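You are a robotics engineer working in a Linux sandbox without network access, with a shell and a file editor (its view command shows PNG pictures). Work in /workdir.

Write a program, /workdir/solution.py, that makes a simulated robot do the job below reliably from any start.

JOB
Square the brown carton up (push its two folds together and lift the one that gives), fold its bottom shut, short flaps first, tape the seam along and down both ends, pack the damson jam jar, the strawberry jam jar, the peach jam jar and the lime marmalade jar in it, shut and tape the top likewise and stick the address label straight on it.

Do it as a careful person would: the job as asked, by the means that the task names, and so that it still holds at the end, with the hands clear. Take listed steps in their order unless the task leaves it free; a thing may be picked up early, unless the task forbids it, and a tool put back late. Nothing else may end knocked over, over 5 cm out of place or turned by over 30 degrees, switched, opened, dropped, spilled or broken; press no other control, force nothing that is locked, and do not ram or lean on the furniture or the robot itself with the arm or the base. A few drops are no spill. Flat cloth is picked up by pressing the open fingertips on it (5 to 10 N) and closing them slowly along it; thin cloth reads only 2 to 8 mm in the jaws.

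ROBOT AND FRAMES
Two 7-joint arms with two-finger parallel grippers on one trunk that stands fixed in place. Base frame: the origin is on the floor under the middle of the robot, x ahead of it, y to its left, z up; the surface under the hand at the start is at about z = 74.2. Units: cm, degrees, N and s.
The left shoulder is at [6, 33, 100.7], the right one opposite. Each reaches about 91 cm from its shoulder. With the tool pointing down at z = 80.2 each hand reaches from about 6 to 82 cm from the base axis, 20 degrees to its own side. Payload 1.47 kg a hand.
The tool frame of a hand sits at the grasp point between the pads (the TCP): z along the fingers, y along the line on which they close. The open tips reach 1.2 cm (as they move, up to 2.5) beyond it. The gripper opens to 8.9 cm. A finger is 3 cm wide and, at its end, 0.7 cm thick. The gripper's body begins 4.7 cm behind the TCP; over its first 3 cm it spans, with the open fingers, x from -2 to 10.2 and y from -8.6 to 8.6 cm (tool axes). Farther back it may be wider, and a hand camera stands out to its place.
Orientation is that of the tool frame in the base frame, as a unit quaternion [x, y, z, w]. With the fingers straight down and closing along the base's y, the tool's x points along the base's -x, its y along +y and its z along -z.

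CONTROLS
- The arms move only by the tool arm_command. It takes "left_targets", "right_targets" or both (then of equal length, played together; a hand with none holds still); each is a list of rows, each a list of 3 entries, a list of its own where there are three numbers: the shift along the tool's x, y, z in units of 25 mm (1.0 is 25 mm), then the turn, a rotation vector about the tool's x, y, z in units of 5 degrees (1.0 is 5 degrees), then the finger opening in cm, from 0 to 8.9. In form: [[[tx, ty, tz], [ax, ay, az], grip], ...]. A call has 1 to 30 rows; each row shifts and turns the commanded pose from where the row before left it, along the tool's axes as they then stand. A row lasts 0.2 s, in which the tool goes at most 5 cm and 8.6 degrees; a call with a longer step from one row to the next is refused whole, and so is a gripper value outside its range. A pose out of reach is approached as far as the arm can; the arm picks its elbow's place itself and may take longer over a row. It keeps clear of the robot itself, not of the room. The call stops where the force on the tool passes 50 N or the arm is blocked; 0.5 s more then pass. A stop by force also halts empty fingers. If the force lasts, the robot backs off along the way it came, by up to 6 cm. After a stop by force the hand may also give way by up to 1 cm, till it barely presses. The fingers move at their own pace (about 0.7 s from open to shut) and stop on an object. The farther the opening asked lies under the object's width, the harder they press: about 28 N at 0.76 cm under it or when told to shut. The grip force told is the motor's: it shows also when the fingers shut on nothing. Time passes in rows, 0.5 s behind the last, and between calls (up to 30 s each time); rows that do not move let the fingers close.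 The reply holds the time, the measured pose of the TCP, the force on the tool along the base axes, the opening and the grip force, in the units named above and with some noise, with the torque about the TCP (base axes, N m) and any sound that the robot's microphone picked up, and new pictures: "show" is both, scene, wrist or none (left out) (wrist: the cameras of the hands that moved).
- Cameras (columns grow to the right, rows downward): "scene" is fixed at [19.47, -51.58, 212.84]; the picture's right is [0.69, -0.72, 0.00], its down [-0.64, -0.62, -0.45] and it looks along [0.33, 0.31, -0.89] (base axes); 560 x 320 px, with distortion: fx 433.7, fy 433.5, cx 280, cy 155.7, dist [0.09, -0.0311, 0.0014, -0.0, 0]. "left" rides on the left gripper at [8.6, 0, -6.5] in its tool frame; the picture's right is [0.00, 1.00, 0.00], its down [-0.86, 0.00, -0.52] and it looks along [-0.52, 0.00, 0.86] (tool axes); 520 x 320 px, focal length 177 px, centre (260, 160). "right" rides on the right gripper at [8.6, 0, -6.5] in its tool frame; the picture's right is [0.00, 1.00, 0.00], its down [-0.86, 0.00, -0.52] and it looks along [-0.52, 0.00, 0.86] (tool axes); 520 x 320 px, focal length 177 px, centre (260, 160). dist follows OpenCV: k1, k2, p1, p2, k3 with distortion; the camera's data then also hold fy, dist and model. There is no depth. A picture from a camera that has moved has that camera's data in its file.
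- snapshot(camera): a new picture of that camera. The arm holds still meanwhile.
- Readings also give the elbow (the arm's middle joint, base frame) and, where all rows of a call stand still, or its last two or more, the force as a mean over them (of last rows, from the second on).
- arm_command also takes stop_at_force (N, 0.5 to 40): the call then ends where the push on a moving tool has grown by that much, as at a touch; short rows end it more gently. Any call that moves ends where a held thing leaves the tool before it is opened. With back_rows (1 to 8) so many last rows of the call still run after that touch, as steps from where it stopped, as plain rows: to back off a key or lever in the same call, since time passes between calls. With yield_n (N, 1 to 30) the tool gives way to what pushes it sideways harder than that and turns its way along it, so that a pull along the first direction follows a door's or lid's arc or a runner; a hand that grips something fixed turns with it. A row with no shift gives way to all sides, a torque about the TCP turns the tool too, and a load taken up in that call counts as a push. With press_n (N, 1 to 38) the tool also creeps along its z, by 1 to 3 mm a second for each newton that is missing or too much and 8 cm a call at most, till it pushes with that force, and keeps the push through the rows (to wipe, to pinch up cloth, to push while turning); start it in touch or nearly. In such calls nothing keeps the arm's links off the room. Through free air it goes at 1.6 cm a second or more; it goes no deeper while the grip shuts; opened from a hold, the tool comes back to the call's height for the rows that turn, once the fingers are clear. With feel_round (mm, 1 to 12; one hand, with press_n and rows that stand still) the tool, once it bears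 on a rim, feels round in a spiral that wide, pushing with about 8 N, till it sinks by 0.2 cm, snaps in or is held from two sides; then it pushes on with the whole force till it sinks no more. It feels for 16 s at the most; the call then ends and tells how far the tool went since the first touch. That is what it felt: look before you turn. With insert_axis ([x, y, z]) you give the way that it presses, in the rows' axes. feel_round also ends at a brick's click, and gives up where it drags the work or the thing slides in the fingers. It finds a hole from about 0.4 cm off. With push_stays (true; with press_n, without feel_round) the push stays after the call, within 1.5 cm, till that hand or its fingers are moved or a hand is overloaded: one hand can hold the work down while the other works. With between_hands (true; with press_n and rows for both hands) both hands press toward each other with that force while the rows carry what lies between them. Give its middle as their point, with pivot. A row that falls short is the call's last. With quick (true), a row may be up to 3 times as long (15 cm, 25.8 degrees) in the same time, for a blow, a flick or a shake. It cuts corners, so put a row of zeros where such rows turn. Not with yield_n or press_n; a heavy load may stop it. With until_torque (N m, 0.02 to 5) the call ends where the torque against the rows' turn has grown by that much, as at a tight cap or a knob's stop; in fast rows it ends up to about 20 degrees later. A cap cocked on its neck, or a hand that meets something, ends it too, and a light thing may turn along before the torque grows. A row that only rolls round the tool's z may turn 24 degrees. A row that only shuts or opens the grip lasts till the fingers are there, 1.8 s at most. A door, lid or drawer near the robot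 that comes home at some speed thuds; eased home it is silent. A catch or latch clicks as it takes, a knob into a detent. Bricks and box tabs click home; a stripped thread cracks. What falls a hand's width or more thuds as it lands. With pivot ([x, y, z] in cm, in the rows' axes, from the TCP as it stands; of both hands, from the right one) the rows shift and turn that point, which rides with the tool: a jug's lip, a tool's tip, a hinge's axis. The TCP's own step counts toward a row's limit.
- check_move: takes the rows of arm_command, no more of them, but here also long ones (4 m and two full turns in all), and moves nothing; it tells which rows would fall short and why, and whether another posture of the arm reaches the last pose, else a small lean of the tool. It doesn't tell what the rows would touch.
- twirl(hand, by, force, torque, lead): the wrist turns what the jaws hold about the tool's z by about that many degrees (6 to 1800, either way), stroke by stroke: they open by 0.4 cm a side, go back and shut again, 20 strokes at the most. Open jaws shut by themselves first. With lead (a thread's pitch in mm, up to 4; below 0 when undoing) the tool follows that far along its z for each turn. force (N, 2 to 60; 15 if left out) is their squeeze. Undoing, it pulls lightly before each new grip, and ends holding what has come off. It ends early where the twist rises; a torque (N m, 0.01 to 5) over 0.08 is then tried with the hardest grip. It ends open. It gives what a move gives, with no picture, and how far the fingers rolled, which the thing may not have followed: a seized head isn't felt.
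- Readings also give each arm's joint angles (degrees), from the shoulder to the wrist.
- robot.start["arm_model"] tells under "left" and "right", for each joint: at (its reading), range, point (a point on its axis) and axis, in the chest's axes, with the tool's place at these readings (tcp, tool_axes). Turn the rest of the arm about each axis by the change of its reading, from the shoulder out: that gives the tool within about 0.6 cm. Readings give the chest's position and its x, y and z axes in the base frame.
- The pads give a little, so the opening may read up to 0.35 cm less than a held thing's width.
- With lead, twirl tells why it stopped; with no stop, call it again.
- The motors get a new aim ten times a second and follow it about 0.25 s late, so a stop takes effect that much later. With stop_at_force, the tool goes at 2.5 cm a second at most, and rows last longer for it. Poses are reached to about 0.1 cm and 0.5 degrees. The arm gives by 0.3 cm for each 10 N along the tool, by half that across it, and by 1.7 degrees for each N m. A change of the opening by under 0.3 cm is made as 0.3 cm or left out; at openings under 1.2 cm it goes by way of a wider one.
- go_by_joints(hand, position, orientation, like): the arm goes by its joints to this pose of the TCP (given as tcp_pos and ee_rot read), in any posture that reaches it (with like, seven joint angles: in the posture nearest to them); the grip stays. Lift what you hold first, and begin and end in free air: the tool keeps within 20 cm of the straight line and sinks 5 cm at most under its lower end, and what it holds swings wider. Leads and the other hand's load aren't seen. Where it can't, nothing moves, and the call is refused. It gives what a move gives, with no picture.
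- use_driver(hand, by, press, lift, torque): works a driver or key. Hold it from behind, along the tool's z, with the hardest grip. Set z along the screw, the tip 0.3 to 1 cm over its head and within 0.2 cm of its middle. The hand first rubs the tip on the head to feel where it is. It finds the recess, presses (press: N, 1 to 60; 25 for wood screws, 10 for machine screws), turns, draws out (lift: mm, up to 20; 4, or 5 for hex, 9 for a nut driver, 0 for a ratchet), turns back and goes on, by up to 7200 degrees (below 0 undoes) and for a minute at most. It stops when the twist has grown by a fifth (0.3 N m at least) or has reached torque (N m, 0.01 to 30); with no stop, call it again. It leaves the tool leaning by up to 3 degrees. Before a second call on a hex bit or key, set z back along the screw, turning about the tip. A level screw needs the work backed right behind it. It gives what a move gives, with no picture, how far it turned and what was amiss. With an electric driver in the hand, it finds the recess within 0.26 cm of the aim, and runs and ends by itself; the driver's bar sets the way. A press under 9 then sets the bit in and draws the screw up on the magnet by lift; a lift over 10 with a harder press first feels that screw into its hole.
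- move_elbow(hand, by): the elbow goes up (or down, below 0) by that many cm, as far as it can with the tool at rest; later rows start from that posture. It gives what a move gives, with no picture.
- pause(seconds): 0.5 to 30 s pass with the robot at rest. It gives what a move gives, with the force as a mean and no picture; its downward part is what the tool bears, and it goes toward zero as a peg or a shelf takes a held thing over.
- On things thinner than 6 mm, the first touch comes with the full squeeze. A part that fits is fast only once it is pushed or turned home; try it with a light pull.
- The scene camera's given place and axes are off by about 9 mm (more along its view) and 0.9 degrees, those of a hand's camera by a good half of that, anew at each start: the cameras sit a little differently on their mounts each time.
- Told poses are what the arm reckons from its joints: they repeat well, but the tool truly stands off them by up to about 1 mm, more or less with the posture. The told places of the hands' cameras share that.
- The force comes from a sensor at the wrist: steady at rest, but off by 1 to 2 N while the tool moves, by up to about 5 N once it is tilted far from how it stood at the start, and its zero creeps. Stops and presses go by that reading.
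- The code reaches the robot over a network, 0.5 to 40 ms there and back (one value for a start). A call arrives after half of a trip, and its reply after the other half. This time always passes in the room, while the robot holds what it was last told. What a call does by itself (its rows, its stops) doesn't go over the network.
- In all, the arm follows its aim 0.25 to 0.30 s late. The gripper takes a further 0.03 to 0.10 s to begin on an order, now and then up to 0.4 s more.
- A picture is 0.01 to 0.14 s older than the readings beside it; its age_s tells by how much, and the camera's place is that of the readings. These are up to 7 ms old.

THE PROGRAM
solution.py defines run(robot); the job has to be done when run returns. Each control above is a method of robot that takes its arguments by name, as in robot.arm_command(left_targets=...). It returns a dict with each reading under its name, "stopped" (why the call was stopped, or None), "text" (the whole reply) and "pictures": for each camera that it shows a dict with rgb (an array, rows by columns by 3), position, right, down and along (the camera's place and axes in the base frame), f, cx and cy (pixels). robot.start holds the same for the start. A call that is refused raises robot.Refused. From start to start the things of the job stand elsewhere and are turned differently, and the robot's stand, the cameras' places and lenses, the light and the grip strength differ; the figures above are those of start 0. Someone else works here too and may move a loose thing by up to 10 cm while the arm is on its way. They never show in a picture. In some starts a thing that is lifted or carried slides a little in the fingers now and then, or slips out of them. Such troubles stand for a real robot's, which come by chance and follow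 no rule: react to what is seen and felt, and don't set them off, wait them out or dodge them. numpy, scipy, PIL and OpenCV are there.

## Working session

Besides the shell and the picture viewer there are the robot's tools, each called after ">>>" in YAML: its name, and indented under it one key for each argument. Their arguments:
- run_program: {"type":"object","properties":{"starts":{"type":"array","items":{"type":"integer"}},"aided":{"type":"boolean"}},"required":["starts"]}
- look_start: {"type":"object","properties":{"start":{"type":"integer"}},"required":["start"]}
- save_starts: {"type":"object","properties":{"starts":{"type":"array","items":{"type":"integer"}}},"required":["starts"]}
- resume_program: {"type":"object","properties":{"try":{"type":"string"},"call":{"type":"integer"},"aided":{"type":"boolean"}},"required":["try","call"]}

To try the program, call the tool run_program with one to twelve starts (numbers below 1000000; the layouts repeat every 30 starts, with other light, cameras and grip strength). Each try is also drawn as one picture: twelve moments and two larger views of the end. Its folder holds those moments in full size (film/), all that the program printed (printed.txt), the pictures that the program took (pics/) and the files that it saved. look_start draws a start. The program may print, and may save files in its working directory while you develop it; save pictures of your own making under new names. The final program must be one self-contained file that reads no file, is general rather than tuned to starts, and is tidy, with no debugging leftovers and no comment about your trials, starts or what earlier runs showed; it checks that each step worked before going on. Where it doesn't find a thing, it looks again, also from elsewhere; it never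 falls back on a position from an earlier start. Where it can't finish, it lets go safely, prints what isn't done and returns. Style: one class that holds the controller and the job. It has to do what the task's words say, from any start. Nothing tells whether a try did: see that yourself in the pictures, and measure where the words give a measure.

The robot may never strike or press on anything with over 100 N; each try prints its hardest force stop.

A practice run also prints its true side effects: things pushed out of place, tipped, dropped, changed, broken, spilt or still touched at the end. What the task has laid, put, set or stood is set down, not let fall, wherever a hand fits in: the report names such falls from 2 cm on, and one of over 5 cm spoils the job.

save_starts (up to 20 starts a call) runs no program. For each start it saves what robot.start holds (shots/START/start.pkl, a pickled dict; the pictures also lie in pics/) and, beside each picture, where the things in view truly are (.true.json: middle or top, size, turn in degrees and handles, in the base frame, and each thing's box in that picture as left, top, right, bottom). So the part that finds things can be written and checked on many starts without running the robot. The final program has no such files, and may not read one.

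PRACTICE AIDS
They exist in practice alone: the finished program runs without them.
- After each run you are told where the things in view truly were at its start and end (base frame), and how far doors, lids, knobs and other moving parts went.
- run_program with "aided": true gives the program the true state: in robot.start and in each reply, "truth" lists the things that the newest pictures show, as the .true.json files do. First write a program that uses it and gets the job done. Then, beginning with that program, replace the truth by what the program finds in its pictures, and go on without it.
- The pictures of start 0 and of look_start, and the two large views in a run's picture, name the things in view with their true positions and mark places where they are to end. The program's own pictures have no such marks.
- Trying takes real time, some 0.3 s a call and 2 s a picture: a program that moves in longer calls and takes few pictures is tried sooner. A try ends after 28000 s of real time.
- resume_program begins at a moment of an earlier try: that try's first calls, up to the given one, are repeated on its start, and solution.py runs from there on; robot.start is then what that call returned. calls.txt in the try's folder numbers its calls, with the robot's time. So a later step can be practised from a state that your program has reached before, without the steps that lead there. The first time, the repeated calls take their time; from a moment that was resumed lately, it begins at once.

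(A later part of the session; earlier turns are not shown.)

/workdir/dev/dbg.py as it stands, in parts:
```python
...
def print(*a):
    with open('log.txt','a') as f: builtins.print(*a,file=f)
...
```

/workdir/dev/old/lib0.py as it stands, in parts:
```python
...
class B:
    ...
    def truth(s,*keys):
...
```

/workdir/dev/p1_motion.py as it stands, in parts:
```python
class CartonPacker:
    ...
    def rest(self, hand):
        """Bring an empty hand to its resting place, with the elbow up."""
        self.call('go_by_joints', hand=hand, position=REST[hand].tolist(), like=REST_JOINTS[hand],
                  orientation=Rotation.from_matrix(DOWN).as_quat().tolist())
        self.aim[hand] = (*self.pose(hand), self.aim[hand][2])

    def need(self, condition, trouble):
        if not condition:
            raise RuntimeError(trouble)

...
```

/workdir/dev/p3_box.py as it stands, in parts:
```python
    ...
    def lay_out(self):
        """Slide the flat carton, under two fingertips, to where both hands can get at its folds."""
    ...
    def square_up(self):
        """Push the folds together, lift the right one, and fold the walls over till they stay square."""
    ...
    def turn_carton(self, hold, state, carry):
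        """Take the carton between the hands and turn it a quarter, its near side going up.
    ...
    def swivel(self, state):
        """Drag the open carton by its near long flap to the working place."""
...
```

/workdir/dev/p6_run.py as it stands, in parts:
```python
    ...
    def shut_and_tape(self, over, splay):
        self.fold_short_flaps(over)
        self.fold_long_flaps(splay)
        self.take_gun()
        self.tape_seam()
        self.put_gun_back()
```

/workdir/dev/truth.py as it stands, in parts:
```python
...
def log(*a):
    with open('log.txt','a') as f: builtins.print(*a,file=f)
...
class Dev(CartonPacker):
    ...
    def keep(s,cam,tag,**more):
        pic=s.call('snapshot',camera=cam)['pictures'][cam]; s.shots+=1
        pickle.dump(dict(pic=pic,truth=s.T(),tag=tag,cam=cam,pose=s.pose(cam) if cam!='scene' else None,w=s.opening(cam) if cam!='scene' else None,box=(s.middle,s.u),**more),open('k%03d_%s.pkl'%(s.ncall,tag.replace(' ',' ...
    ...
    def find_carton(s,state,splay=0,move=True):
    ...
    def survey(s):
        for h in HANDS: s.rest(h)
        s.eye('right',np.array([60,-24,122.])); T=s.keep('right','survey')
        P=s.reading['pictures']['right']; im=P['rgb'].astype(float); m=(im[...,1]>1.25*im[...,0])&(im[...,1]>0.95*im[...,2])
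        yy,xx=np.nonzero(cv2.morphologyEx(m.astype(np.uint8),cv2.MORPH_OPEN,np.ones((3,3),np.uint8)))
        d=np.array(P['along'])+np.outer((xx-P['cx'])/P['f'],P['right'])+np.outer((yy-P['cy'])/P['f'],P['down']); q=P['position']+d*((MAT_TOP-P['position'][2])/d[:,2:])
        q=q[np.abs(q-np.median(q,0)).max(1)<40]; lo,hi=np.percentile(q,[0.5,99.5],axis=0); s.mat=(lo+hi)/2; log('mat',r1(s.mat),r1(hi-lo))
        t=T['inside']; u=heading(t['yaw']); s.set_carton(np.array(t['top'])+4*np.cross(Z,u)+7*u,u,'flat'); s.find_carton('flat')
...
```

```bash
cd /workdir; cat dev/p4_tape.py dev/p6_run.py dev/truth.py dev/x1.py dev/b.sh dev/l.sh dev/m.sh
```

```text
    # ---------------------------------------------------------------- taping

    def holding_gun(self, s, h, tilt):
        """The right hand's pose with the roller at s along the seam, h above the lid, and the handle tilted ahead."""
        axes = tool_axes(self.v, sin(tilt) * self.u - cos(tilt) * Z) @ self.gun_axes.T
        return self.at(s, 0, LID + h) - axes @ self.roller, axes, 0.0

    def on_gun(self, lift, opening):
        middle, yaw = self.gun_home
        return middle + turned(Z, yaw) @ GUN_GRIP + lift * Z, turned(Z, yaw) @ DOWN, opening

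    def take_gun(self):
        self.rest('right')
        self.find_gun()
        self.move(right=self.on_gun(5, 6.5))
        self.move(right=self.on_gun(0, 6.5), step=1.5)
        self.grip('right', 0)
        self.mark('gun gripped')
        self.move(right=[self.on_gun(10, 0), (self.on_gun(26, 0)[0], tool_axes(self.v, self.u))])
        self.find_gun_in_hand()
        self.mark('gun level')

    def put_gun_back(self):
        self.move(right=[(self.on_gun(26, 0)[0], tool_axes(self.v, self.u)), self.on_gun(10, 0), self.on_gun(2.5, 0)])
        self.move(right=self.on_gun(0, 0), step=0.7, hold=2)
        self.mark('gun down')
        self.grip('right', 6.5)
        self.shift('right', 14 * Z)

    def tape_seam(self):
        """Roll the tape up the right end, along the seam and down the left end, and cut it there."""
        u, v, gun = self.u, self.v, self.holding_gun
        end = HALF_LENGTH + CARD + ROLLER_RADIUS
        self.move(right=[moved(gun(end + 3, 8, 45), -12 * v), moved(gun(end + 3, 5, 3), -8 * v), gun(end + 2, 4, 3)], turn=6)
        self.move(right=[gun(end + 1.5, -5.5, 3), gun(end + 0.6, -5.5, 3)], step=2, hold=2)
        free = self.force('right')
        self.bear('right', -u, 5, free)
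        self.mark('on far wall')
        wall = (self.aim['right'][0] - gun(0, -5.5, 3)[0]) @ u
        self.move(right=[gun(wall, 0, 3)] + [gun(wall - 1 + cos(a), sin(a), 3 + a / 6) for a in (30, 60, 90)]
                  + [gun(wall - 2.5, 1, 18)], step=0.5, turn=3, hold=2, on=True)
        self.bear('right', -Z, 9, free)
        self.mark('on top')
        top = 1 + (self.aim['right'][0] - gun(wall - 2.5, 1, 18)[0]) @ Z
        self.move(right=gun(2.5, top, 18), step=0.7, on=True)
        self.mark('half way')
        axes = leaning(v - u, 55, Z)
        anchor = by_tips(self.at(1, 1, LID) + 1.5 * axes[:, 0], axes)
        start = self.pose('left')[0]
        self.move(left=[(start + 3 * Z - 3 * u,), (start + 3 * Z - 3 * u + 12 * v,), moved(anchor, 3 * Z - 7 * u + 12 * v)], step=3)
        self.move(right=gun(-8.5, top, 50), step=0.7, turn=4, hold=2, on=True)
        self.mark('near edge')
        self.move(left=[moved(anchor, 3 * Z), moved(anchor, 0.2 * Z)], step=2, hold=2)
        self.bear('left', -Z, 18, self.force('left'))
        self.mark('anchored')
        wall = wall - 2 * end + 0.6
        self.move(right=[gun(wall + 1, top, 52)] + [gun(wall + 1 - sin(a), 0.9 * cos(a), 52 + a / 15) for a in (30, 60, 90)]
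                  + [gun(wall, -1.5, 58)], step=0.4, turn=3, hold=2, on=True)
        self.mark('over edge')
        self.bear('right', u, 5, free)
        self.mark('on near wall')
        wall += (self.aim['right'][0] - gun(wall, -1.5, 58)[0]) @ u
        self.move(right=gun(wall, -6.7, 56), step=0.5, hold=2, on=True)
        self.mark('down near wall')
        for tilt in (50, 46, 43, 40, 37):
            self.move(right=gun(wall, -6.7, tilt), turn=2, hold=2, on=True)
            self.mark('cut %d' % tilt)
        self.move(right=[gun(wall - 3, -6.7, 40), gun(wall - 4, 2, 45)], step=1, hold=2, on=True)
        self.mark('cut')
        self.move(left=[moved(anchor, 4 * Z), moved(anchor, 10 * Z - 7 * u + 12 * v)])
        self.move(right=[gun(wall - 2, 6, 60), moved(gun(0, 10, 80), -14 * v)])

    # ---------------------------------------------------------------- the job

    def shut_and_tape(self, over, splay):
        self.fold_short_flaps(over)
        self.fold_long_flaps(splay)
        self.take_gun()
        self.tape_seam()
        self.put_gun_back()

import builtins, pickle
np.set_printoptions(precision=2,suppress=True,linewidth=200)
def log(*a):
    with open('log.txt','a') as f: builtins.print(*a,file=f)
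def r1(v): return '['+','.join('%.1f'%x for x in v)+']'
class Dev(CartonPacker):
    ncall=0; verbose=True; shots=0
    def call(s,name,**kw):
        s.ncall+=1; r=super().call(name,**kw)
        if (r['stopped'] and 'as was asked' not in r['stopped']) or 'out of reach' in r['text']:
            log('  !!',s.ncall,(r['stopped'] or '')[:110],[l[:210] for l in r['text'].split('\n') if 'out of reach' in l],[[int(x) for x in s.reading[h+'_joint angles']] for h in HANDS])
        snd=[l for l in r['text'].split('\n') if 'ound' in l or 'heard' in l or 'microphone' in l]
        if snd: log('  ~~',s.ncall,snd)
        return r
    def T(s):
        T=s.reading.get('truth',[]); T=T['things'] if isinstance(T,dict) else T
        return {t['name'].replace('brown carton ',''):t for t in T}
    def mark(s,tag):
        B=np.array([s.u,s.v,Z]); out=[s.ncall,tag]
        for h in HANDS:
            out+=[h[0].upper()+r1(B@(s.tips(h)-s.middle)),'F'+r1(B@s.force(h)),'w%.1f'%s.opening(h),str([int(x) for x in s.reading[h+'_joint angles']]).replace(' ','')]
        if s.roller is not None and s.opening('right')>1.5 and s.aim['right'][2]==0:
            p,R=s.pose('right'); out+=['roller'+r1(B@(p+R@s.roller-s.at(0,0,LID)))]
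        log(*out)
        if s.verbose and tag in s.peek: s.state()
    peek=()
    def state(s,cam='scene'):
        s.call('snapshot',camera=cam); T=s.T(); B=np.array([s.u,s.v,Z])
        nm=lambda n:''.join(w[:2] if w in('back','bottom') else w[0] for w in n.split() if w!='flap')
        log('     ',' '.join(f"{nm(n)}={t['now']}" for n,t in T.items() if 'now' in t),'|',*[nm(n)+r1(B@(np.array(t['centre'])-s.middle)) for n,t in T.items() if n.endswith(('wall','carton')) or ' jar' in n and np.linalg.norm(np.array(t['centre'])-s.middle)<12],T.get('inside',{}).get('yaw'))
    def keep(s,cam,tag,**more):
        pic=s.call('snapshot',camera=cam)['pictures'][cam]; s.shots+=1
        pickle.dump(dict(pic=pic,truth=s.T(),tag=tag,cam=cam,pose=s.pose(cam) if cam!='scene' else None,w=s.opening(cam) if cam!='scene' else None,box=(s.middle,s.u),**more),open('k%03d_%s.pkl'%(s.ncall,tag.replace(' ','_')),'wb')); return s.T()
    def eye(s,hand,place,down=-X,ahead=14):
        al=cos(ahead)*-Z+sin(ahead)*down; d=unit(down-al*(down@al)); U,_,Vt=np.linalg.svd(np.column_stack([np.cross(d,al),d,al])@CAMERA_AXES.T); R=U@Vt
        s.move(**{hand:(place-R@CAMERA_PLACE,R,8.9)})
    def find_carton(s,state,splay=0,move=True):
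        top={'flat':12,'lying':7.4,'on flaps':11.6,'upright':11.6}[state]
        if move: s.eye('right',s.at(0,0,top+22))
        T=s.keep('right','box '+state)
        if not('left wall' in T and 'right wall' in T): T={**s.keep('scene','scene'),**T}
        if not('left wall' in T and 'right wall' in T): T={**s.keep('left','left'),**T}
        old=s.middle,s.u
        if state=='flat':
            t=T['inside']; u=heading(t['yaw']); c=np.array(t['top'])+4*np.cross(Z,u)+7*u
        elif 'left wall' in T and 'right wall' in T:
            l,r=np.array(T['left wall']['centre']),np.array(T['right wall']['centre']); c=(l+r)/2; u=unit((r-l)*[1,1,0])
        else:
            t=T['inside']; u=heading(t['yaw']); c=np.array(t['top'])+(4*np.cross(Z,u)*(1 if abs(t['top'][2]-81.6)<1 and (np.array(t['top'])-s.middle)@s.v<0 else -1) if state=='lying' else 0); log('   (from inside)')
        if u@s.u<0: u=-u
        s.set_carton(c,u,state); log(s.ncall,'found',state,r1(c),'%.1f'%bearing(u),'off',r1(s.middle-old[0]),'%.1f'%(bearing(u)-bearing(old[1])),' '.join(f"{n.split()[0]}={t['now']}" for n,t in T.items() if n.endswith('wall')))
    def survey(s):
        for h in HANDS: s.rest(h)
        s.eye('right',np.array([60,-24,122.])); T=s.keep('right','survey')
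        P=s.reading['pictures']['right']; im=P['rgb'].astype(float); m=(im[...,1]>1.25*im[...,0])&(im[...,1]>0.95*im[...,2])
        yy,xx=np.nonzero(cv2.morphologyEx(m.astype(np.uint8),cv2.MORPH_OPEN,np.ones((3,3),np.uint8)))
        d=np.array(P['along'])+np.outer((xx-P['cx'])/P['f'],P['right'])+np.outer((yy-P['cy'])/P['f'],P['down']); q=P['position']+d*((MAT_TOP-P['position'][2])/d[:,2:])
        q=q[np.abs(q-np.median(q,0)).max(1)<40]; lo,hi=np.percentile(q,[0.5,99.5],axis=0); s.mat=(lo+hi)/2; log('mat',r1(s.mat),r1(hi-lo))
        t=T['inside']; u=heading(t['yaw']); s.set_carton(np.array(t['top'])+4*np.cross(Z,u)+7*u,u,'flat'); s.find_carton('flat')
    def find_gun(s):
        if s.gun_home is None: s.gun_home=(np.array([s.mat[0]+2,s.mat[1]-30,GUN_HEIGHT]),0)
        for k in range(2):
            s.move(right=s.on_gun(16,6.5)); t=s.keep('right','gun')['red tape gun']
            d=np.array(t['centre'])-t['handles'][0]; new=np.r_[t['centre'][:2],GUN_HEIGHT],bearing(d)-np.degrees(np.arctan2(1.74,9.39)); near=np.linalg.norm(new[0]-s.gun_home[0])<2; s.gun_home=new
            if near: break
        log('gun',r1(s.gun_home[0]),'%.1f'%s.gun_home[1],t['yaw'])
    def find_gun_in_hand(s):
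        t=s.keep('right','in hand').get('red tape gun') or s.keep('scene','scene').get('red tape gun')
        p,R=s.pose('right'); c=R.T@(np.array(t['centre'])-p); d=R.T@(np.array(t['centre'])-t['handles'][0])
        sag=np.degrees(np.arctan2(d[2],d[0])); s.gun_axes=turned(Y,-sag); s.roller=c+s.gun_axes@[14.1,5,0]; log('   sag %.1f'%sag,'roller',s.roller)
def run(robot):
    b=Dev(robot); b.peek=('lifted','arc','released','down','short released','far flap','shut','cut')
    b.survey(); b.lay_out(); b.square_up(); b.turn_carton((0,1.4),'on flaps',15.8); b.find_carton('on flaps'); b.swivel('on flaps')
    b.shut_and_tape(118,0); b.rest('left'); b.find_carton('on flaps')
#!/bin/bash
cd /workdir; cat dev/p[0-9]_*.py dev/truth.py "$@" > solution.py; python3 -m py_compile solution.py
#!/bin/bash
cd /workdir; for R in $(ls -d runs/* | tail -${1:-1}); do echo $R; cut -c1-${2:-260} $R/log.txt; cat $R/printed.txt | tail -5; done
#!/bin/bash
# montage of the last run's pictures: m.sh cols scale glob...
cd /workdir; R=$(ls -d runs/* | tail -1); c=$1; s=$2; shift 2; F=""
for g in "$@"; do F="$F $(ls $R/pics/$g 2>/dev/null)"; done; rm -f v/a.png; python3 dev/mont.py v/a.png $c $s $F
```

View /workdir/start0/pics/000_scene.png

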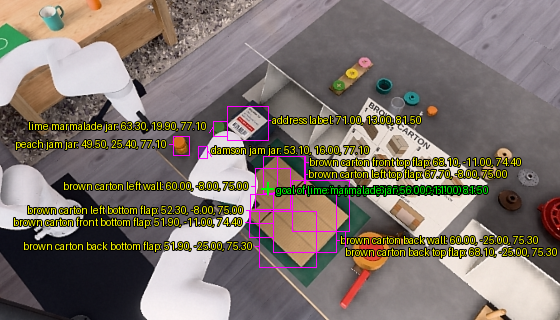

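```bash
cd /workdir; ls runs/038_start0 runs/038_start0/pics | head -60; cat dev/vis.py dev/mont.py; cat shots/0/pics/*scene*.true.json | head -c 3000
```

```text
runs/038_start0:
calls.txt
film
film.png
k004_survey.pkl
k006_box_flat.pkl
k007_scene.pkl
k008_left.pkl
k014_box_flat.pkl
k015_scene.pkl
k016_left.pkl
k036_box_lying.pkl
k037_scene.pkl
k038_left.pkl
k051_box_on_flaps.pkl
k052_scene.pkl
k053_left.pkl
k060_box_on_flaps.pkl
k061_scene.pkl
k062_left.pkl
k091_gun.pkl
k093_gun.pkl
k098_in_hand.pkl
k143_box_on_flaps.pkl
k144_scene.pkl
k145_left.pkl
log.txt
pics
printed.txt
solution.py

runs/038_start0/pics:
000_left.json
000_left.png
000_right.json
000_right.png
000_scene.json
000_scene.png
005_right.json
005_right.png
007_right.json
007_right.png
008_scene.json
008_scene.png
009_left.json
009_left.png
016_right.json
016_right.png
017_scene.json
017_scene.png
018_left.json
018_left.png
030_scene.json
030_scene.png
034_scene.json
034_scene.png
041_scene.json
041_scene.png
043_right.json
043_right.png
import numpy as np, cv2, json
from PIL import Image
def load(f):
    c=json.load(open(f[:-4]+'.json')); c={k:(np.array(v) if isinstance(v,list) else v) for k,v in c.items()}; c['rgb']=np.array(Image.open(f).convert('RGB')); return c
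def ray(c,u,v):
    d=c['right']*(u-c['cx'])/c['f']+c['down']*(v-c['cy'])/c['f']+c['along']; return d/np.linalg.norm(d)
def onz(c,u,v,z):
    d=ray(c,u,v); return c['position']+d*(z-c['position'][2])/d[2]
def proj(c,P):
    d=np.asarray(P,float)-c['position']; x=d@c['right']/(d@c['along']); y=d@c['down']/(d@c['along'])
    if 'dist' in c:
        k1,k2,p1,p2,k3=c['dist']; r=x*x+y*y; k=1+k1*r+k2*r*r+k3*r**3
        x,y=x*k+2*p1*x*y+p2*(r+2*x*x),y*k+p1*(r+2*y*y)+2*p2*x*y
    return np.stack([c['cx']+c['f']*x,c['cy']+c.get('fy',c['f'])*y],-1)
def tri(obs):
    A=np.zeros((3,3));b=np.zeros(3)
    for c,u,v in obs:
        d=ray(c,u,v);M=np.eye(3)-np.outer(d,d);A+=M;b+=M@c['position']
    return np.linalg.solve(A,b)
def ortho(c,o,ex,ey,xr,yr,s=20,grid=1):
    xs=np.arange(xr[0],xr[1],1/s); ys=np.arange(yr[1],yr[0],-1/s)
    P=np.array(o)+xs[None,:,None]*np.array(ex)+ys[:,None,None]*np.array(ey)
    uv=(proj(c,P)-0.5).astype(np.float32); im=cv2.remap(c['rgb'],uv[...,0],uv[...,1],cv2.INTER_CUBIC)
    if grid:
        ov=im.copy()
        for x in np.arange(np.ceil(xr[0]/grid)*grid,xr[1],grid):
            u=int((x-xr[0])*s); cv2.line(ov,(u,0),(u,im.shape[0]),(0,255,255),1)
        for y in np.arange(np.ceil(yr[0]/grid)*grid,yr[1],grid):
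            v=int((yr[1]-y)*s); cv2.line(ov,(0,v),(im.shape[1],v),(0,255,255),1)
        im=cv2.addWeighted(im,0.75,ov,0.25,0)
        for x in np.arange(np.ceil(xr[0]/grid)*grid,xr[1],grid*2): cv2.putText(im,'%g'%x,(int((x-xr[0])*s),12),0,0.4,(0,0,255),1)
        for y in np.arange(np.ceil(yr[0]/grid)*grid,yr[1],grid*2): cv2.putText(im,'%g'%y,(0,int((yr[1]-y)*s)),0,0.4,(0,0,255),1)
    return im
def save(f,*ims):
    h=max(i.shape[0] for i in ims); Image.fromarray(np.hstack([np.pad(i,((0,h-i.shape[0]),(0,4),(0,0))) for i in ims])).save(f)
import sys
from PIL import Image, ImageDraw
# usage: mont.py out cols scale files...
out,cols,sc=sys.argv[1],int(sys.argv[2]),float(sys.argv[3]); fs=sys.argv[4:]
ims=[Image.open(f).convert('RGB') for f in fs]
ims=[im.resize((int(im.width*sc),int(im.height*sc)),Image.LANCZOS) for im in ims]
w=max(i.width for i in ims); h=max(i.height for i in ims)
W=Image.new('RGB',(w*min(cols,len(ims)),h*((len(ims)+cols-1)//cols)))
for k,(im,f) in enumerate(zip(ims,fs)):
    ImageDraw.Draw(im).text((3,3),f.split('/')[-1],fill=(255,255,0)); W.paste(im,((k%cols)*w,(k//cols)*h))
W.save(out)
{"time_s": 0.0, "things": [{"name": "brown carton", "centre": [60.0, -11.0, 74.4], "size": [20.0, 9.1, 0.4], "yaw": -90.0, "tilt": 0, "foot_top_z": [74.2, 74.5]}, {"name": "damson jam jar", "centre": [53.1, 16.0, 77.1], "size": [5.0, 5.0, 6.2], "yaw": -117.0, "tilt": 0, "foot_top_z": [74.0, 80.2], "box": [198, 146, 207, 158]}, {"name": "brown carton inside", "top": [56.0, -11.0, 81.5], "size": [18.8, 12.8], "yaw": -90.0}, {"name": "strawberry jam jar", "centre": [47.0, 5.7, 77.2], "size": [5.0, 5.0, 6.2], "yaw": 133.0, "tilt": 4, "foot_top_z": [73.9, 80.5]}, {"name": "peach jam jar", "centre": [49.5, 25.4, 77.1], "size": [5.0, 5.0, 6.2], "yaw": 138.0, "tilt": 0, "foot_top_z":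 [74.0, 80.2], "box": [173, 136, 189, 155]}, {"name": "lime marmalade jar", "centre": [63.3, 19.9, 77.1], "size": [5.0, 5.0, 6.2], "yaw": 174.0, "tilt": 0, "foot_top_z": [74.0, 80.2], "box": [213, 121, 227, 136]}, {"name": "address label", "centre": [71.0, 13.0, 81.5], "size": [9.2, 11.4, 0.0], "yaw": -90.0, "tilt": 0, "foot_top_z": [81.4, 81.6], "box": [227, 106, 268, 140]}, {"name": "brown carton left bottom flap", "centre": [52.3, -8.0, 75.0], "handles": [[49.5, -10.2, 75.1]], "moves": "turns", "axis": [0.0, -1.0, 0.03], "pivot": [55.8, -8.0, 75.0], "now": 0.0, "shut_open": [90.0, 0.0], "box": [250, 194, 273, 223]}, {"name": "brown carton front bottom flap", "centre": [51.9, -11.0, 74.4], "handles": [[49.1, -7.8, 74.4]], "moves": "turns", "axis": [0.0, 1.0, 0.0], "pivot": [55.4, -11.0, 74.4], "now": 0.0, "shut_open": [90.0, 0.0], "box": [249, 211, 273, 237]}, {"name": "brown carton back bottom flap", "centre": [51.9, -25.0, 75.3], "handles": [[49.1, -28.2, 75.3]], "moves": "turns", "axis": [0.0, -1.0, 0.0], "pivot": [55.4, -25.0, 75.3], "now": 0.0, "shut_open": [90.0, 0.0], "box": [259, 211, 316, 267]}, {"name": "brown carton left wall", "centre": [60.0, -8.0, 75.0], "moves": "turns", "axis": [-1.0, 0.0, 0.0], "pivot": [60.0, -15.0, 75.1], "now": 2.0, "shut_open": [90.0, 0.0], "box": [255, 168, 290, 209]}, {"name": "brown carton back wall", "centre": [60.0, -25.0, 75.3], "moves": "turns", "axis": [-1.0, 0.0, 0.0], "pivot": [60.0, -35.0, 75.1], "now": 178.0, "shut_open": [90.0, 0.0], "box": [273, 192, 336, 252]}, {"name": "brown carton left top flap", "centre": [67.7, -8.0, 75.0], "handles": [[70.5, -8.0, 75.0]], "moves": "turns", "axis": [0.0, 1.0, -0.03], "pivot": [64.2, -8.0, 75.0], "now": 0.0, "shut_open": [90.0, 0.0], "box": [263, 156, 304, 193]}, {"name": "brown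 carton front top flap", "centre": [68.1, -11.0, 74.4], "handles": [[70.9, -11.0, 74.4]], "moves": "turns", "axis": [0.0, -1.0, 0.0], "pivot": [64.6, -11.0, 74.4], "now": 0.0, "shut_open": [90.0, 0.0], "box": [277, 156, 305, 193]}, {"name": "brown carton back top flap", "centre": [68.1, -25.0, 75.3], "handles": [[70.9, -25.0, 75.3]], "moves": "turns", "axis": [0.0, 1.0, 0.0], "pivot": [64.6, -25.0, 75.3], "now": 0.0, "shut_open": [90.0, 0.0], "box": [292, 180, 349, 231]}]}
```

```bash
cd /workdir; python3 dev/mont.py v/a.png 2 1.5 runs/038_start0/pics/005_right.png runs/038_start0/pics/007_right.png; cat runs/038_start0/log.txt | head -12 | cut -c1-250
```

```text
mat [60.7,-7.5,74.2] [32.5,65.2,0.0]
8 found flat [60.0,-18.0,81.5] -90.0 off [0.0,0.0,0.0] 0.0 back=178.0 left=2.0
  !! 12 stopped in row 2 (right hand): the held thing left the tool; the commanded pose is now the measured one [] [[4, -23, 7, 114, 3, 88, 11], [10, 26, 14, 107, -8, 47, 28]]
12 dragged L[-42.0,-20.0,36.0] F[-0.0,-0.2,0.2] w8.9 [4,-23,7,114,3,88,11] R[-6.8,-3.1,5.9] F[0.3,-0.2,-0.5] w7.0 [10,26,14,107,-8,47,28]
16 found flat [57.6,-12.1,81.5] -92.0 off [0.6,-1.0,0.0] -2.0 back=178.0 left=2.0
  !! 17 stopped in row 12 (left hand): the force on the tool passed its limit at 50 N (the readings are from after the [] [[12, 54, 12, 64, 6, 82, 19], [0, 22, 2, 118, -5, 40, 9]]
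21 floor L[-18.9,-0.0,2.9] F[0.0,-0.5,0.7] w0.0 [12,54,12,64,6,83,19] R[18.9,-0.0,-0.5] F[0.2,-0.3,0.4] w0.0 [1,25,2,118,-6,36,10]
25 lifted L[-9.8,-0.2,2.7] F[-2.3,0.2,4.2] w0.0 [21,65,13,44,6,89,27] R[11.0,0.1,3.6] F[16.4,-4.2,0.5] w0.0 [8,23,3,113,-7,45,19]
      lw=2.0 ft=1.5 lt=-1.3 baw=178.0 fbo=0.1 bat=0.0 lbo=-0.2 babo=0.0 | bc[-14.0,-0.8,0.7] lw[-17.1,-1.0,1.0] baw[-0.2,-0.3,3.2] -89.0
27 eased L[-9.8,-0.2,2.7] F[-1.2,0.1,4.2] w0.0 [21,65,13,45,6,89,27] R[11.0,0.0,3.6] F[13.9,-3.8,0.0] w0.0 [8,23,4,113,-7,45,19]
28 arc L[-3.0,-0.3,2.5] F[0.0,-0.2,0.6] w0.0 [6,51,28,85,28,46,7] R[18.9,-0.0,12.4] F[0.7,0.0,0.2] w0.0 [-5,11,5,115,5,52,-1]
      baw=178.0 bat=0.1 babo=0.1 ft=0.5 lw=2.0 fbo=0.1 lt=-1.0 lbo=-0.2 | bc[-14.0,-0.9,-0.3] baw[-0.0,-0.4,0.5] lw[-17.0,-1.0,0.2] -90.0
```

View /workdir/v/a.png

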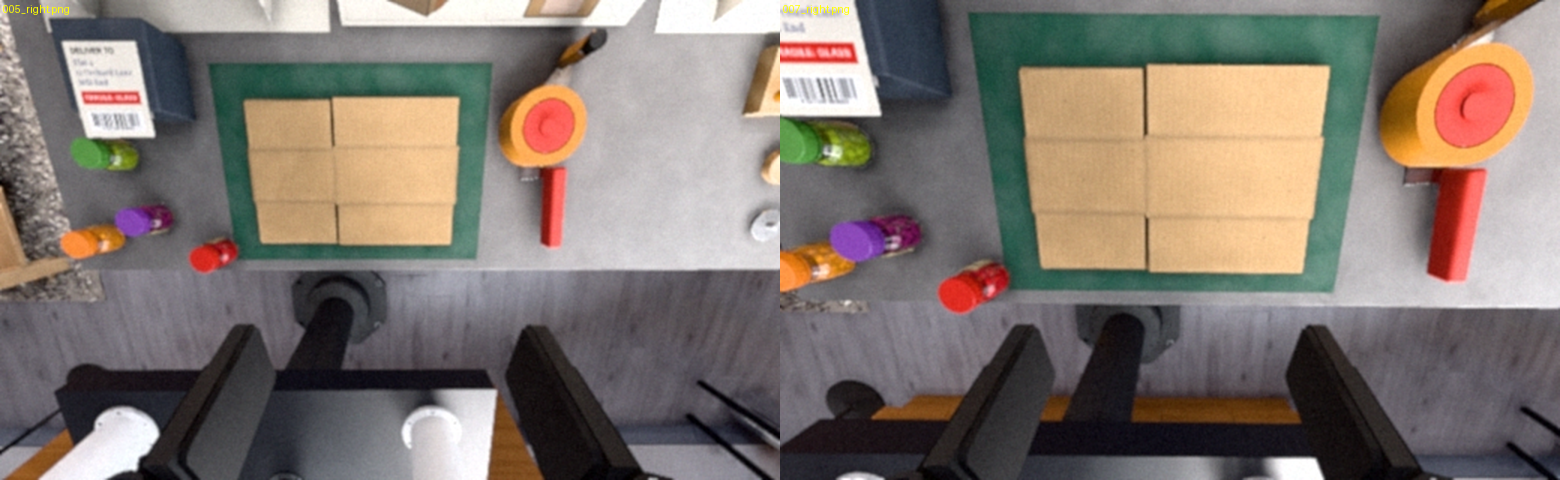

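```bash
cd /workdir; python3 - <<'E'
s=open('dev/truth.py').read()
old="""        yy,xx=np.nonzero(cv2.morphologyEx(m.astype(np.uint8),cv2.MORPH_OPEN,np.ones((3,3),np.uint8)))
"""
new="""        n,lab,st,_=cv2.connectedComponentsWithStats(cv2.morphologyEx(m.astype(np.uint8),cv2.MORPH_OPEN,np.ones((3,3),np.uint8))); yy,xx=np.nonzero(lab==1+st[1:,4].argmax())
"""
assert old in s; s=s.replace(old,new)
s=s.replace("""        snd=[l""","""            if s.strict and ('passed its limit' in (r['stopped'] or '') or 'blocked' in (r['stopped'] or '')): raise SystemExit
        snd=[l""").replace("    peek=()","    peek=(); strict=True")
s=s.replace("""        if not('left wall' in T and 'right wall' in T): T={**s.keep('scene','scene'),**T}
        if not('left wall' in T and 'right wall' in T): T={**s.keep('left','left'),**T}
""","""        if state!='flat' and not('left wall' in T and 'right wall' in T): T={**s.keep('scene','scene'),**T}
        if state!='flat' and not('left wall' in T and 'right wall' in T): T={**s.keep('left','left'),**T}
""")
s=s.replace("raise SystemExit","s.need(False,'hard stop')")
s+='''
def guarded(b,job):
    try: job()
    except RuntimeError as e: log('GAVE UP',e); print('GAVE UP',e)
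'''
open('dev/truth.py','w').write(s)
E
cat > dev/x1.py <<'E'
def run(robot):
    b=Dev(robot); b.peek=('lifted','arc','released','down','short released','far flap','shut','cut')
    def job():
        b.survey(); b.lay_out(); b.square_up(); b.turn_carton((0,1.4),'on flaps',15.8); b.find_carton('on flaps'); b.swivel('on flaps')
        b.shut_and_tape(118,0); b.rest('left'); b.find_carton('on flaps')
    guarded(b,job)
E
dev/b.sh dev/x1.py
```

```text
(no output)
```

>>> run_program:
  starts: [0]
  aided: true

```text
start 0: the program ran to its end; ended at 293 s after 140 calls; force stops 0; side effects: none; picture: runs/039_start0/film.png
truly, at the start (base frame, cm): brown carton middle [60.0, -11.0, 74.4], turned -90.0 degrees; damson jam jar middle [53.1, 16.0, 77.1], turned -117.0 degrees; brown carton inside top [56.0, -11.0, 81.5], turned -90.0 degrees; strawberry jam jar middle [47.0, 5.7, 77.2], turned 133.0 degrees; peach jam jar middle [49.5, 25.4, 77.1], turned 138.0 degrees; lime marmalade jar middle [63.3, 19.9, 77.1], turned 174.0 degrees; address label middle [71.0, 13.0, 81.5], turned -90.0 degrees; brown carton left bottom flap middle [52.3, -8.0, 75.0], turned to 0.0 degrees (shut 90.0, open 0.0); brown carton front bottom flap middle [51.9, -11.0, 74.4], turned to 0.0 degrees (shut 90.0, open 0.0); brown carton back bottom flap middle [51.9, -25.0, 75.3], turned to 0.0 degrees (shut 90.0, open 0.0); brown carton left wall middle [60.0, -8.0, 75.0], turned to 2.0 degrees (shut 90.0, open 0.0); brown carton back wall middle [60.0, -25.0, 75.3], turned to 178.0 degrees (shut 90.0, open 0.0); brown carton left top flap middle [67.7, -8.0, 75.0], turned to 0.0 degrees (shut 90.0, open 0.0); brown carton front top flap middle [68.1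, -11.0, 74.4], turned to 0.0 degrees (shut 90.0, open 0.0); brown carton back top flap middle [68.1, -25.0, 75.3], turned to 0.0 degrees (shut 90.0, open 0.0)
truly, at the end (base frame, cm): brown carton middle [58.9, -11.1, 74.4], turned -91.0 degrees; damson jam jar middle [53.1, 16.0, 77.1], turned -117.0 degrees; brown carton inside top [55.0, -11.0, 81.5], turned -91.0 degrees; strawberry jam jar middle [47.0, 5.7, 77.2], turned 133.0 degrees; peach jam jar middle [49.5, 25.4, 77.1], turned 138.0 degrees; lime marmalade jar middle [63.3, 19.9, 77.1], turned 174.0 degrees; address label middle [71.0, 13.0, 81.5], turned -90.0 degrees; brown carton left bottom flap middle [51.2, -7.8, 76.0], turned to 0.0 degrees (shut 90.0, open 0.0); brown carton back bottom flap middle [50.6, -24.7, 77.2], turned to 0.0 degrees (shut 90.0, open 0.0); brown carton front bottom flap middle [50.8, -11.0, 74.4], turned to 0.7 degrees (shut 90.0, open 0.0); brown carton left wall middle [59.0, -7.9, 76.0], turned to 10.2 degrees (shut 90.0, open 0.0); brown carton back wall middle [58.7, -24.9, 77.2], turned to 169.8 degrees (shut 90.0, open 0.0); brown carton left top flap middle [66.7, -8.1, 76.0], turned to 0.1 degrees (shut 90.0, open 0.0); brown carton back top flap middle [66.9, -25.0, 77.2], turned to -0.0 degrees (shut 90.0, open 0.0); brown carton front top flap middle [67.1, -11.2, 74.4], turned to 0.2 degrees (shut 90.0, open 0.0)
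truly, parts that move: brown carton left bottom flap turns from 90 (shut) to 0 (open) degrees: 0 at the start, 0 to 0 on the way, 0 at the end; brown carton front bottom flap turns from 90 (shut) to 0 (open) degrees: 0 at the start, 0 to 0.7 on the way, 0.7 at the end; brown carton back bottom flap turns from 90 (shut) to 0 (open) degrees: 0 at the start, 0 to 0 on the way, 0 at the end; brown carton left wall turns from 90 (shut) to 0 (open) degrees: 2 at the start, 2 to 49.9 on the way, 10.2 at the end; brown carton back wall turns from 90 (shut) to 0 (open) degrees: 178 at the start, 130.1 to 178 on the way, 169.8 at the end; brown carton left top flap turns from 90 (shut) to 0 (open) degrees: 0 at the start, 0 to 0.1 on the way, 0.1 at the end; brown carton front top flap turns from 90 (shut) to 0 (open) degrees: 0 at the start, 0 to 0.2 on the way, 0.2 at the end; brown carton back top flap turns from 90 (shut) to 0 (open) degrees: 0 at the start, 0 to 0 on the way, -0 at the end
```

```bash
cd /workdir; dev/l.sh 1 230
```

```text
runs/039_start0
mat [60.7,-17.7,74.2] [32.4,44.8,0.0]
6 found flat [60.0,-18.0,81.5] -90.0 off [0.0,0.0,0.0] 0.0 back=178.0 left=2.0
10 dragged L[-42.0,-20.0,36.0] F[0.0,0.1,0.2] w8.9 [4,-23,7,114,3,88,11] R[3.3,-3.0,6.1] F[0.3,-0.1,0.4] w7.0 [0,20,13,114,-6,45,16]
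12 found flat [57.8,-20.6,81.5] -90.0 off [0.8,0.8,0.0] 0.0 back=178.0 left=2.0
17 floor L[-18.9,0.0,0.2] F[0.2,-0.3,0.5] w0.0 [26,93,18,-3,0,108,30] R[19.0,-0.1,-0.6] F[0.3,-0.3,0.6] w0.0 [-8,27,1,116,-6,36,-1]
21 lifted L[-17.2,0.4,0.1] F[-20.2,0.7,1.5] w0.0 [26,87,17,8,0,103,32] R[17.7,-0.1,3.6] F[19.0,-2.0,4.5] w0.0 [-6,21,1,116,-6,42,1]
      lw=19.6 lt=0.0 baw=160.4 lbo=0.0 ft=0.1 babo=0.0 bat=0.0 fbo=0.1 | bc[-6.9,0.3,-0.3] lw[-10.4,0.3,2.3] baw[6.3,0.1,4.8] -91.0
23 eased L[-17.3,0.1,0.1] F[-7.0,0.8,1.1] w0.0 [26,89,17,3,0,105,31] R[17.7,-0.1,3.6] F[7.3,-0.5,1.0] w0.0 [-6,21,1,116,-6,41,0]
  !! 24  ['left hand out of reach, approached as far as the arm can: row 6 (row 6: joint 4 at its end (1 is at the shoulder); short by 0.5 cm and 3.0 degrees)'] [[28, 93, 20, -2, 3, 101, 32], [-13, 17, 5, 112, 7, 51, -12]]
24 arc L[-13.8,0.3,0.1] F[-4.8,-0.5,1.3] w0.0 [28,93,20,-2,3,101,32] R[16.9,0.2,9.5] F[3.9,-0.0,1.5] w0.0 [-13,17,5,112,7,51,-12]
      lw=49.9 lt=0.0 lbo=0.0 baw=130.1 ft=0.1 babo=0.0 bat=0.0 fbo=0.1 | bc[-3.3,0.3,-0.3] lw[-8.9,0.3,5.3] baw[5.7,0.3,10.8] -90.0
  !! 26  ['left hand out of reach, approached as far as the arm can: row 6 (row 6: joint 4 at its end (1 is at the shoulder); short by 3.7 cm and 0.0 degrees)'] [[23, 79, 20, -4, 5, 118, 34], [-13, 17, 6, 112, 7, 51, -12]]
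27 over L[-19.4,0.3,16.6] F[-0.1,-0.3,0.5] w0.0 [23,79,20,-4,4,118,34] R[2.7,0.2,9.5] F[-0.0,-0.1,0.0] w0.0 [16,25,6,101,-30,67,37]
29 released L[-19.4,0.3,16.6] F[-0.1,-0.4,0.5] w0.0 [23,79,20,-4,5,118,34] R[9.9,0.1,25.1] F[0.5,-0.1,0.1] w0.0 [1,9,6,96,-10,75,10]
      lw=10.2 lt=0.1 lbo=0.0 ft=0.2 fbo=0.7 baw=169.8 babo=0.0 bat=-0.0 | bc[-9.5,1.1,-0.3] lw[-12.7,1.2,1.2] baw[4.3,0.9,2.5] -91.0
   (from inside)
34 found lying [59.0,-11.1,81.5] -91.0 off [1.1,8.6,0.0] -1.0 left=10.2 back=169.8
  !! 35  ['left hand out of reach, approached as far as the arm can: row 1 (row 1: joint 4 at its end (1 is at the shoulder); short by 0.5 cm and 6.0 degrees)'] [[23, 79, 20, -3, 5, 117, 34], [7, -14, 8, 129, 0, 44, 13]]
  !! 36  ['left hand out of reach, approached as far as the arm can: row 1 (row 1: joint 4 at its end (1 is at the shoulder); short by 0.3 cm and 3.0 degrees)'] [[23, 78, 20, -3, 5, 117, 34], [7, -14, 7, 131, 2, 42, 10]]
37 clamped L[-6.8,-1.8,10.9] F[-0.1,-0.3,0.8] w0.0 [25,75,20,1,5,115,36] R[6.1,-4.7,16.3] F[0.4,0.0,-0.2] w0.0 [8,-9,10,128,0,40,14]
  !! 38  ['left hand out of reach, approached as far as the arm can: row 1 (row 1: joint 4 at its end (1 is at the shoulder); short by 0.3 cm and 5.0 degrees)'] [[26, 78, 20, -3, 5, 116, 36], [9, -9, 8, 131, 5, 34, 8]]
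38 turned L[-8.6,0.3,6.7] F[0.3,-0.1,0.4] w0.0 [26,78,20,-3,5,116,36] R[3.6,-2.5,11.3] F[0.7,0.3,0.1] w0.0 [9,-9,8,131,5,34,8]
  !! 39  ['left hand out of reach, approached as far as the arm can: row 1 (row 1: joint 4 at its end (1 is at the shoulder); short by 0.8 cm and 3.0 degrees)'] [[26, 78, 21, -3, 5, 115, 36], [10, -6, 5, 129, 14, 36, 2]]
41 down L[-6.3,3.2,3.4] F[0.0,-0.3,0.6] w0.0 [23,84,26,-4,11,107,34] R[5.0,1.1,-1.0] F[0.2,0.0,0.7] w0.0 [-5,34,1,95,48,79,-17]
      baw=169.8 babo=0.0 bat=-0.0 lw=10.2 lt=0.1 fbo=0.7 ft=0.2 lbo=0.0 | bc[-1.9,1.9,-11.4] baw[11.9,1.7,-8.6] lw[-5.1,2.0,-9.8] -91.0
  !! 43  ['left hand out of reach, approached as far as the arm can: row 1 (row 1: joint 4 at its end (1 is at the shoulder); short by 0.8 cm and 3.0 degrees)'] [[22, 84, 27, -2, 11, 107, 34], [-5, 34, 0, 95, 48, 80, -17]]
  !! 44  ['left hand out of reach, approached as far as the arm can: row 1 (row 1: joint 4 at its end (1 is at the shoulder); short by 3.5 cm and 8.0 degrees)'] [[22, 83, 27, -2, 11, 106, 34], [-7, 26, 0, 101, 49, 79, -21]]
   (from inside)
50 found on flaps [55.0,-11.0,81.5] -91.0 off [-2.0,2.0,0.0] -1.0 left=10.2 back=169.8
52 pinched L[-34.7,-15.6,23.7] F[-0.1,0.1,0.2] w0.0 [4,-23,8,114,3,88,11] R[-0.1,-7.1,7.6] F[0.3,-0.1,0.3] w0.0 [3,1,24,117,0,61,118]
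   (from inside)
59 found on flaps [55.0,-11.0,81.5] -91.0 off [-4.0,10.7,0.0] -37.0 back=169.8 left=10.2
60 short ready L[-13.5,0.1,8.9] F[-0.2,-0.3,0.3] w0.0 [14,12,4,110,47,54,-100] R[13.3,-0.0,9.0] F[0.4,0.3,0.6] w0.0 [-4,4,14,110,-1,64,101]
61 short over L[-5.9,-0.0,4.0] F[0.0,-0.1,0.2] w0.0 [22,20,5,107,51,44,-99] R[5.6,0.0,3.0] F[0.6,-0.5,0.1] w0.0 [-2,12,21,111,-5,57,113]
64 short released L[-14.3,6.0,17.1] F[0.1,-0.1,0.5] w0.0 [14,19,0,88,42,68,-91] R[6.5,-0.0,15.7] F[0.4,-0.5,0.3] w0.0 [-2,6,21,97,-2,76,110]
      baw=169.8 babo=0.0 lbo=0.0 lw=10.2 bat=-0.0 fbo=0.7 lt=0.1 ft=0.2 | bc[0.0,3.9,-11.4] baw[13.8,3.9,-8.6] lw[-3.2,3.9,-9.8] -91.0
68 shorts held L[-13.2,7.3,13.1] F[0.4,-0.1,0.6] w4.0 [6,25,4,94,64,67,-112] R[0.0,-2.4,4.1] F[0.3,-0.1,0.3] w7.6 [-13,14,41,111,-11,58,-145]
70 pinched L[-7.0,7.2,9.5] F[0.4,-0.2,0.6] w0.0 [10,29,7,93,67,59,-112] R[0.0,-2.4,4.2] F[0.5,0.0,0.4] w7.6 [-13,14,41,111,-11,58,-145]
71 far flap L[-7.0,3.0,7.5] F[0.4,0.3,0.5] w0.0 [-44,70,79,131,-4,-18,-131] R[0.0,-2.4,4.2] F[0.5,0.1,0.3] w7.6 [-13,14,41,111,-11,58,-145]
      lbo=0.0 lw=10.2 fbo=0.7 babo=0.0 baw=169.8 lt=0.1 ft=0.2 bat=-0.0 | bc[0.0,3.9,-11.4] lw[-3.2,3.9,-9.8] baw[13.8,3.9,-8.6] -91.0
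74 near ready L[-7.0,3.0,7.4] F[0.5,0.1,0.4] w0.0 [-44,70,79,131,-4,-18,-131] R[-2.0,-10.7,9.2] F[-0.0,0.3,0.2] w0.0 [-11,-25,47,141,6,36,-146]
75 near flap L[-7.0,3.0,7.4] F[0.6,0.2,0.4] w0.0 [-44,70,79,131,-4,-18,-131] R[-2.0,-2.5,6.5] F[0.4,0.6,0.1] w0.0 [-27,-4,57,131,-18,30,-133]
76 near held L[-7.0,3.0,7.4] F[0.5,0.1,0.5] w0.0 [-44,70,79,131,-4,-18,-131] R[4.5,-2.2,5.2] F[0.1,0.1,-0.2] w0.0 [-23,-9,46,139,-8,24,-148]
80 over L[-5.1,0.0,10.6] F[-0.2,0.2,0.4] w8.9 [-32,37,70,110,18,32,-79] R[4.5,-2.2,5.3] F[0.7,0.3,-0.1] w0.0 [-23,-9,46,139,-8,24,-148]
81 hold L[-5.0,-0.0,5.8] F[0.1,-0.1,0.7] w3.6 [-31,41,67,112,17,28,-82] R[4.5,-2.2,5.3] F[0.7,0.3,-0.1] w0.0 [-23,-9,46,139,-8,24,-148]
84 shut L[-5.0,-0.0,4.5] F[0.2,-0.2,0.5] w3.6 [-30,42,66,113,16,26,-83] R[4.5,-12.2,17.2] F[0.3,0.5,-0.2] w0.0 [-7,-39,32,140,13,51,-161]
      lbo=0.0 lw=10.2 fbo=0.7 lt=0.1 ft=0.2 baw=169.8 babo=0.0 bat=-0.0 | bc[0.0,3.9,-11.4] lw[-3.2,3.9,-9.8] baw[13.8,3.9,-8.6] -91.0
gun [63.4,-48.3,76.9] 4.7 5.0
91 gun gripped L[-5.0,-0.0,4.5] F[0.2,-0.1,0.5] w3.6 [-30,42,66,113,16,26,-83] R[39.3,5.3,-11.3] F[-0.6,-1.4,2.6] w2.2 [-13,33,-4,105,3,40,-25]
  !! 92 stopped in row 11 (right hand): the held thing left the tool; the commanded pose is now the measured one [] [[-30, 42, 66, 113, 16, 26, -83], [-15, 7, -3, 127, 26, 20, -15]]
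  ~~ 92 ['heard: thud']
   sag 33.8 roller [13.17  6.12 25.35]
93 gun level L[-5.0,-0.0,4.5] F[0.3,0.0,0.6] w3.6 [-30,42,66,113,16,26,-83] R[39.4,6.4,3.9] F[0.4,0.3,0.1] w0.0 [-15,7,-3,127,26,20,-15]
102 on far wall L[-5.0,-0.0,4.5] F[0.1,-0.1,0.7] w3.6 [-30,42,66,113,16,26,-83] R[15.4,-11.6,23.5] F[0.5,0.8,-0.6] w0.0 [68,-75,-27,158,-78,68,-113]
109 on top L[-5.0,-0.0,4.5] F[0.3,0.1,0.8] w3.6 [-30,42,66,113,16,26,-83] R[6.7,-11.3,28.9] F[0.4,0.9,-0.4] w0.0 [-30,-78,47,145,39,43,167]
  !! 110  ["right hand out of reach, approached as far as the arm can: row 8 (row 8: the arm would meet the robot's body; short by 0.7 cm and 0.0 degrees)"] [[-30, 42, 66, 113, 16, 26, -83], [-31, -77, 51, 139, 38, 45, 174]]
110 half way L[-5.0,-0.0,4.5] F[0.4,0.0,0.8] w3.6 [-30,42,66,113,16,26,-83] R[1.8,-11.3,28.8] F[0.2,1.1,-0.8] w0.0 [-31,-77,51,139,38,45,174]
  !! 111  ['left hand out of reach, approached as far as the arm can: row 13 (row 13: the arm is stretched; short by 0.4 cm and 4.0 degrees)'] [[5, 73, 51, 24, 0, 89, -86], [-31, -77, 51, 139, 38, 45, 174]]
  !! 112  ["right hand out of reach, approached as far as the arm can: row 1 (row 1: the arm would meet the robot's body; short by 0.7 cm and 1.0 degrees)"] [[5, 73, 51, 24, 0, 89, -86], [-31, -77, 51, 139, 38, 45, 174]]
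112 near edge L[-6.7,12.1,8.1] F[0.3,-0.3,1.0] w0.0 [5,73,51,24,0,89,-86] R[1.8,-11.3,28.8] F[0.4,1.2,-0.1] w0.0 [-31,-77,51,139,38,45,174]
  !! 113  ['left hand out of reach, approached as far as the arm can: row 4 (row 4: the arm is stretched; short by 1.9 cm and 4.0 degrees)'] [[9, 73, 53, 22, 0, 95, -90], [-31, -77, 51, 139, 38, 45, 174]]
115 anchored L[-3.2,6.9,7.1] F[0.2,-0.4,1.1] w0.0 [6,72,52,30,1,91,-91] R[1.8,-11.3,28.8] F[0.5,1.1,-0.1] w0.0 [-31,-77,51,139,38,45,174]
  !! 116  ["right hand out of reach, approached as far as the arm can: row 1 (row 1: the arm would meet the robot's body; short by 0.4 cm and 0.0 degrees)"] [[6, 72, 52, 30, 1, 91, -91], [-31, -77, 51, 139, 38, 45, 174]]
116 over edge L[-3.2,6.9,7.1] F[0.2,-0.4,0.9] w0.0 [6,72,52,30,1,91,-91] R[1.8,-11.3,28.8] F[0.5,1.2,-0.1] w0.0 [-31,-77,51,139,38,45,174]
120 on near wall L[-3.2,6.9,7.1] F[0.2,-0.4,0.9] w0.0 [6,72,52,30,1,91,-91] R[3.5,-11.3,28.8] F[0.4,1.0,-0.1] w0.0 [-31,-78,50,141,39,45,171]
  !! 121  ["right hand out of reach, approached as far as the arm can: row 14 (row 14: the arm would meet the robot's body; short by 0.5 cm and 1.0 degrees)"] [[6, 72, 52, 30, 1, 91, -91], [-27, -80, 62, 149, 28, 37, 175]]
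121 down near wall L[-3.2,6.9,7.1] F[0.2,-0.4,0.9] w0.0 [6,72,52,30,1,91,-91] R[4.3,-11.5,22.8] F[0.2,0.8,-0.4] w0.0 [-27,-80,62,149,28,37,175]
  !! 122  ["right hand out of reach, approached as far as the arm can: row 3 (row 3: the arm would meet the robot's body; short by 0.6 cm and 1.0 degrees)"] [[6, 72, 52, 30, 1, 91, -91], [-26, -81, 64, 151, 27, 36, 174]]
122 cut 50 L[-3.2,6.9,7.1] F[0.2,-0.3,0.9] w0.0 [6,72,52,30,1,91,-91] R[5.0,-11.5,21.6] F[0.1,1.3,-0.6] w0.0 [-26,-81,64,151,27,36,174]
123 cut 46 L[-3.2,6.9,7.1] F[0.4,-0.5,1.0] w0.0 [6,72,52,30,1,91,-91] R[8.4,-11.7,19.2] F[-0.0,1.3,-0.6] w0.0 [-26,-85,68,157,30,33,170]
124 cut 43 L[-3.2,6.9,7.1] F[0.3,-0.4,1.1] w0.0 [6,72,52,30,1,91,-91] R[9.5,-11.7,19.8] F[0.2,1.1,-0.5] w0.0 [-26,-86,66,158,35,34,166]
125 cut 40 L[-3.2,6.9,7.1] F[0.3,-0.5,1.1] w0.0 [6,72,52,30,1,91,-91] R[10.6,-11.7,20.3] F[0.2,1.0,-0.6] w0.0 [-27,-87,64,158,39,35,162]
126 cut 37 L[-3.2,6.9,7.1] F[0.2,-0.4,0.9] w0.0 [6,72,52,30,1,91,-91] R[11.8,-11.7,20.9] F[0.1,0.9,-0.4] w0.0 [-27,-86,61,160,40,34,161]
127 cut L[-3.2,6.9,7.1] F[0.3,-0.5,1.1] w0.0 [6,72,52,30,1,91,-91] R[4.8,-11.7,28.0] F[0.5,1.2,-0.6] w0.0 [-28,-77,56,142,15,42,173]
      lt=0.1 lw=10.2 ft=0.2 lbo=0.0 fbo=0.7 bat=-0.0 baw=169.8 babo=0.0 | bc[0.0,3.9,-11.4] lw[-3.2,3.9,-9.8] baw[13.8,3.9,-8.6] -91.0
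  !! 129  ['left hand out of reach, approached as far as the arm can: row 2 (row 2: the arm is stretched; short by 4.1 cm and 8.0 degrees)'] [[12, 74, 53, 21, 1, 98, -93], [-28, -77, 56, 142, 15, 42, 174]]
  !! 130  ["right hand out of reach, approached as far as the arm can: row 1 (row 1: the arm would meet the robot's body; short by 1.6 cm and 7.0 degrees)"] [[12, 74, 53, 21, 1, 98, -93], [-28, -77, 56, 142, 14, 42, 173]]
133 gun down L[-0.9,3.5,8.6] F[0.3,-0.4,1.1] w0.0 [12,74,53,22,1,98,-93] R[39.4,5.3,-11.3] F[0.4,-0.2,0.6] w0.0 [-8,70,-32,43,-147,-71,143]
  !! 135  ['right hand out of reach, approached as far as the arm can: row 4 (row 4: joint 6 at its end (1 is at the shoulder); short by 2.3 cm and 0.0 degrees)'] [[12, 74, 53, 22, 1, 98, -93], [-11, 69, -40, 26, -142, -89, 147]]
   (from inside)
140 found on flaps [55.0,-11.0,81.5] -91.0 off [0.0,0.0,0.0] 0.0 left=10.2 back=169.8
```

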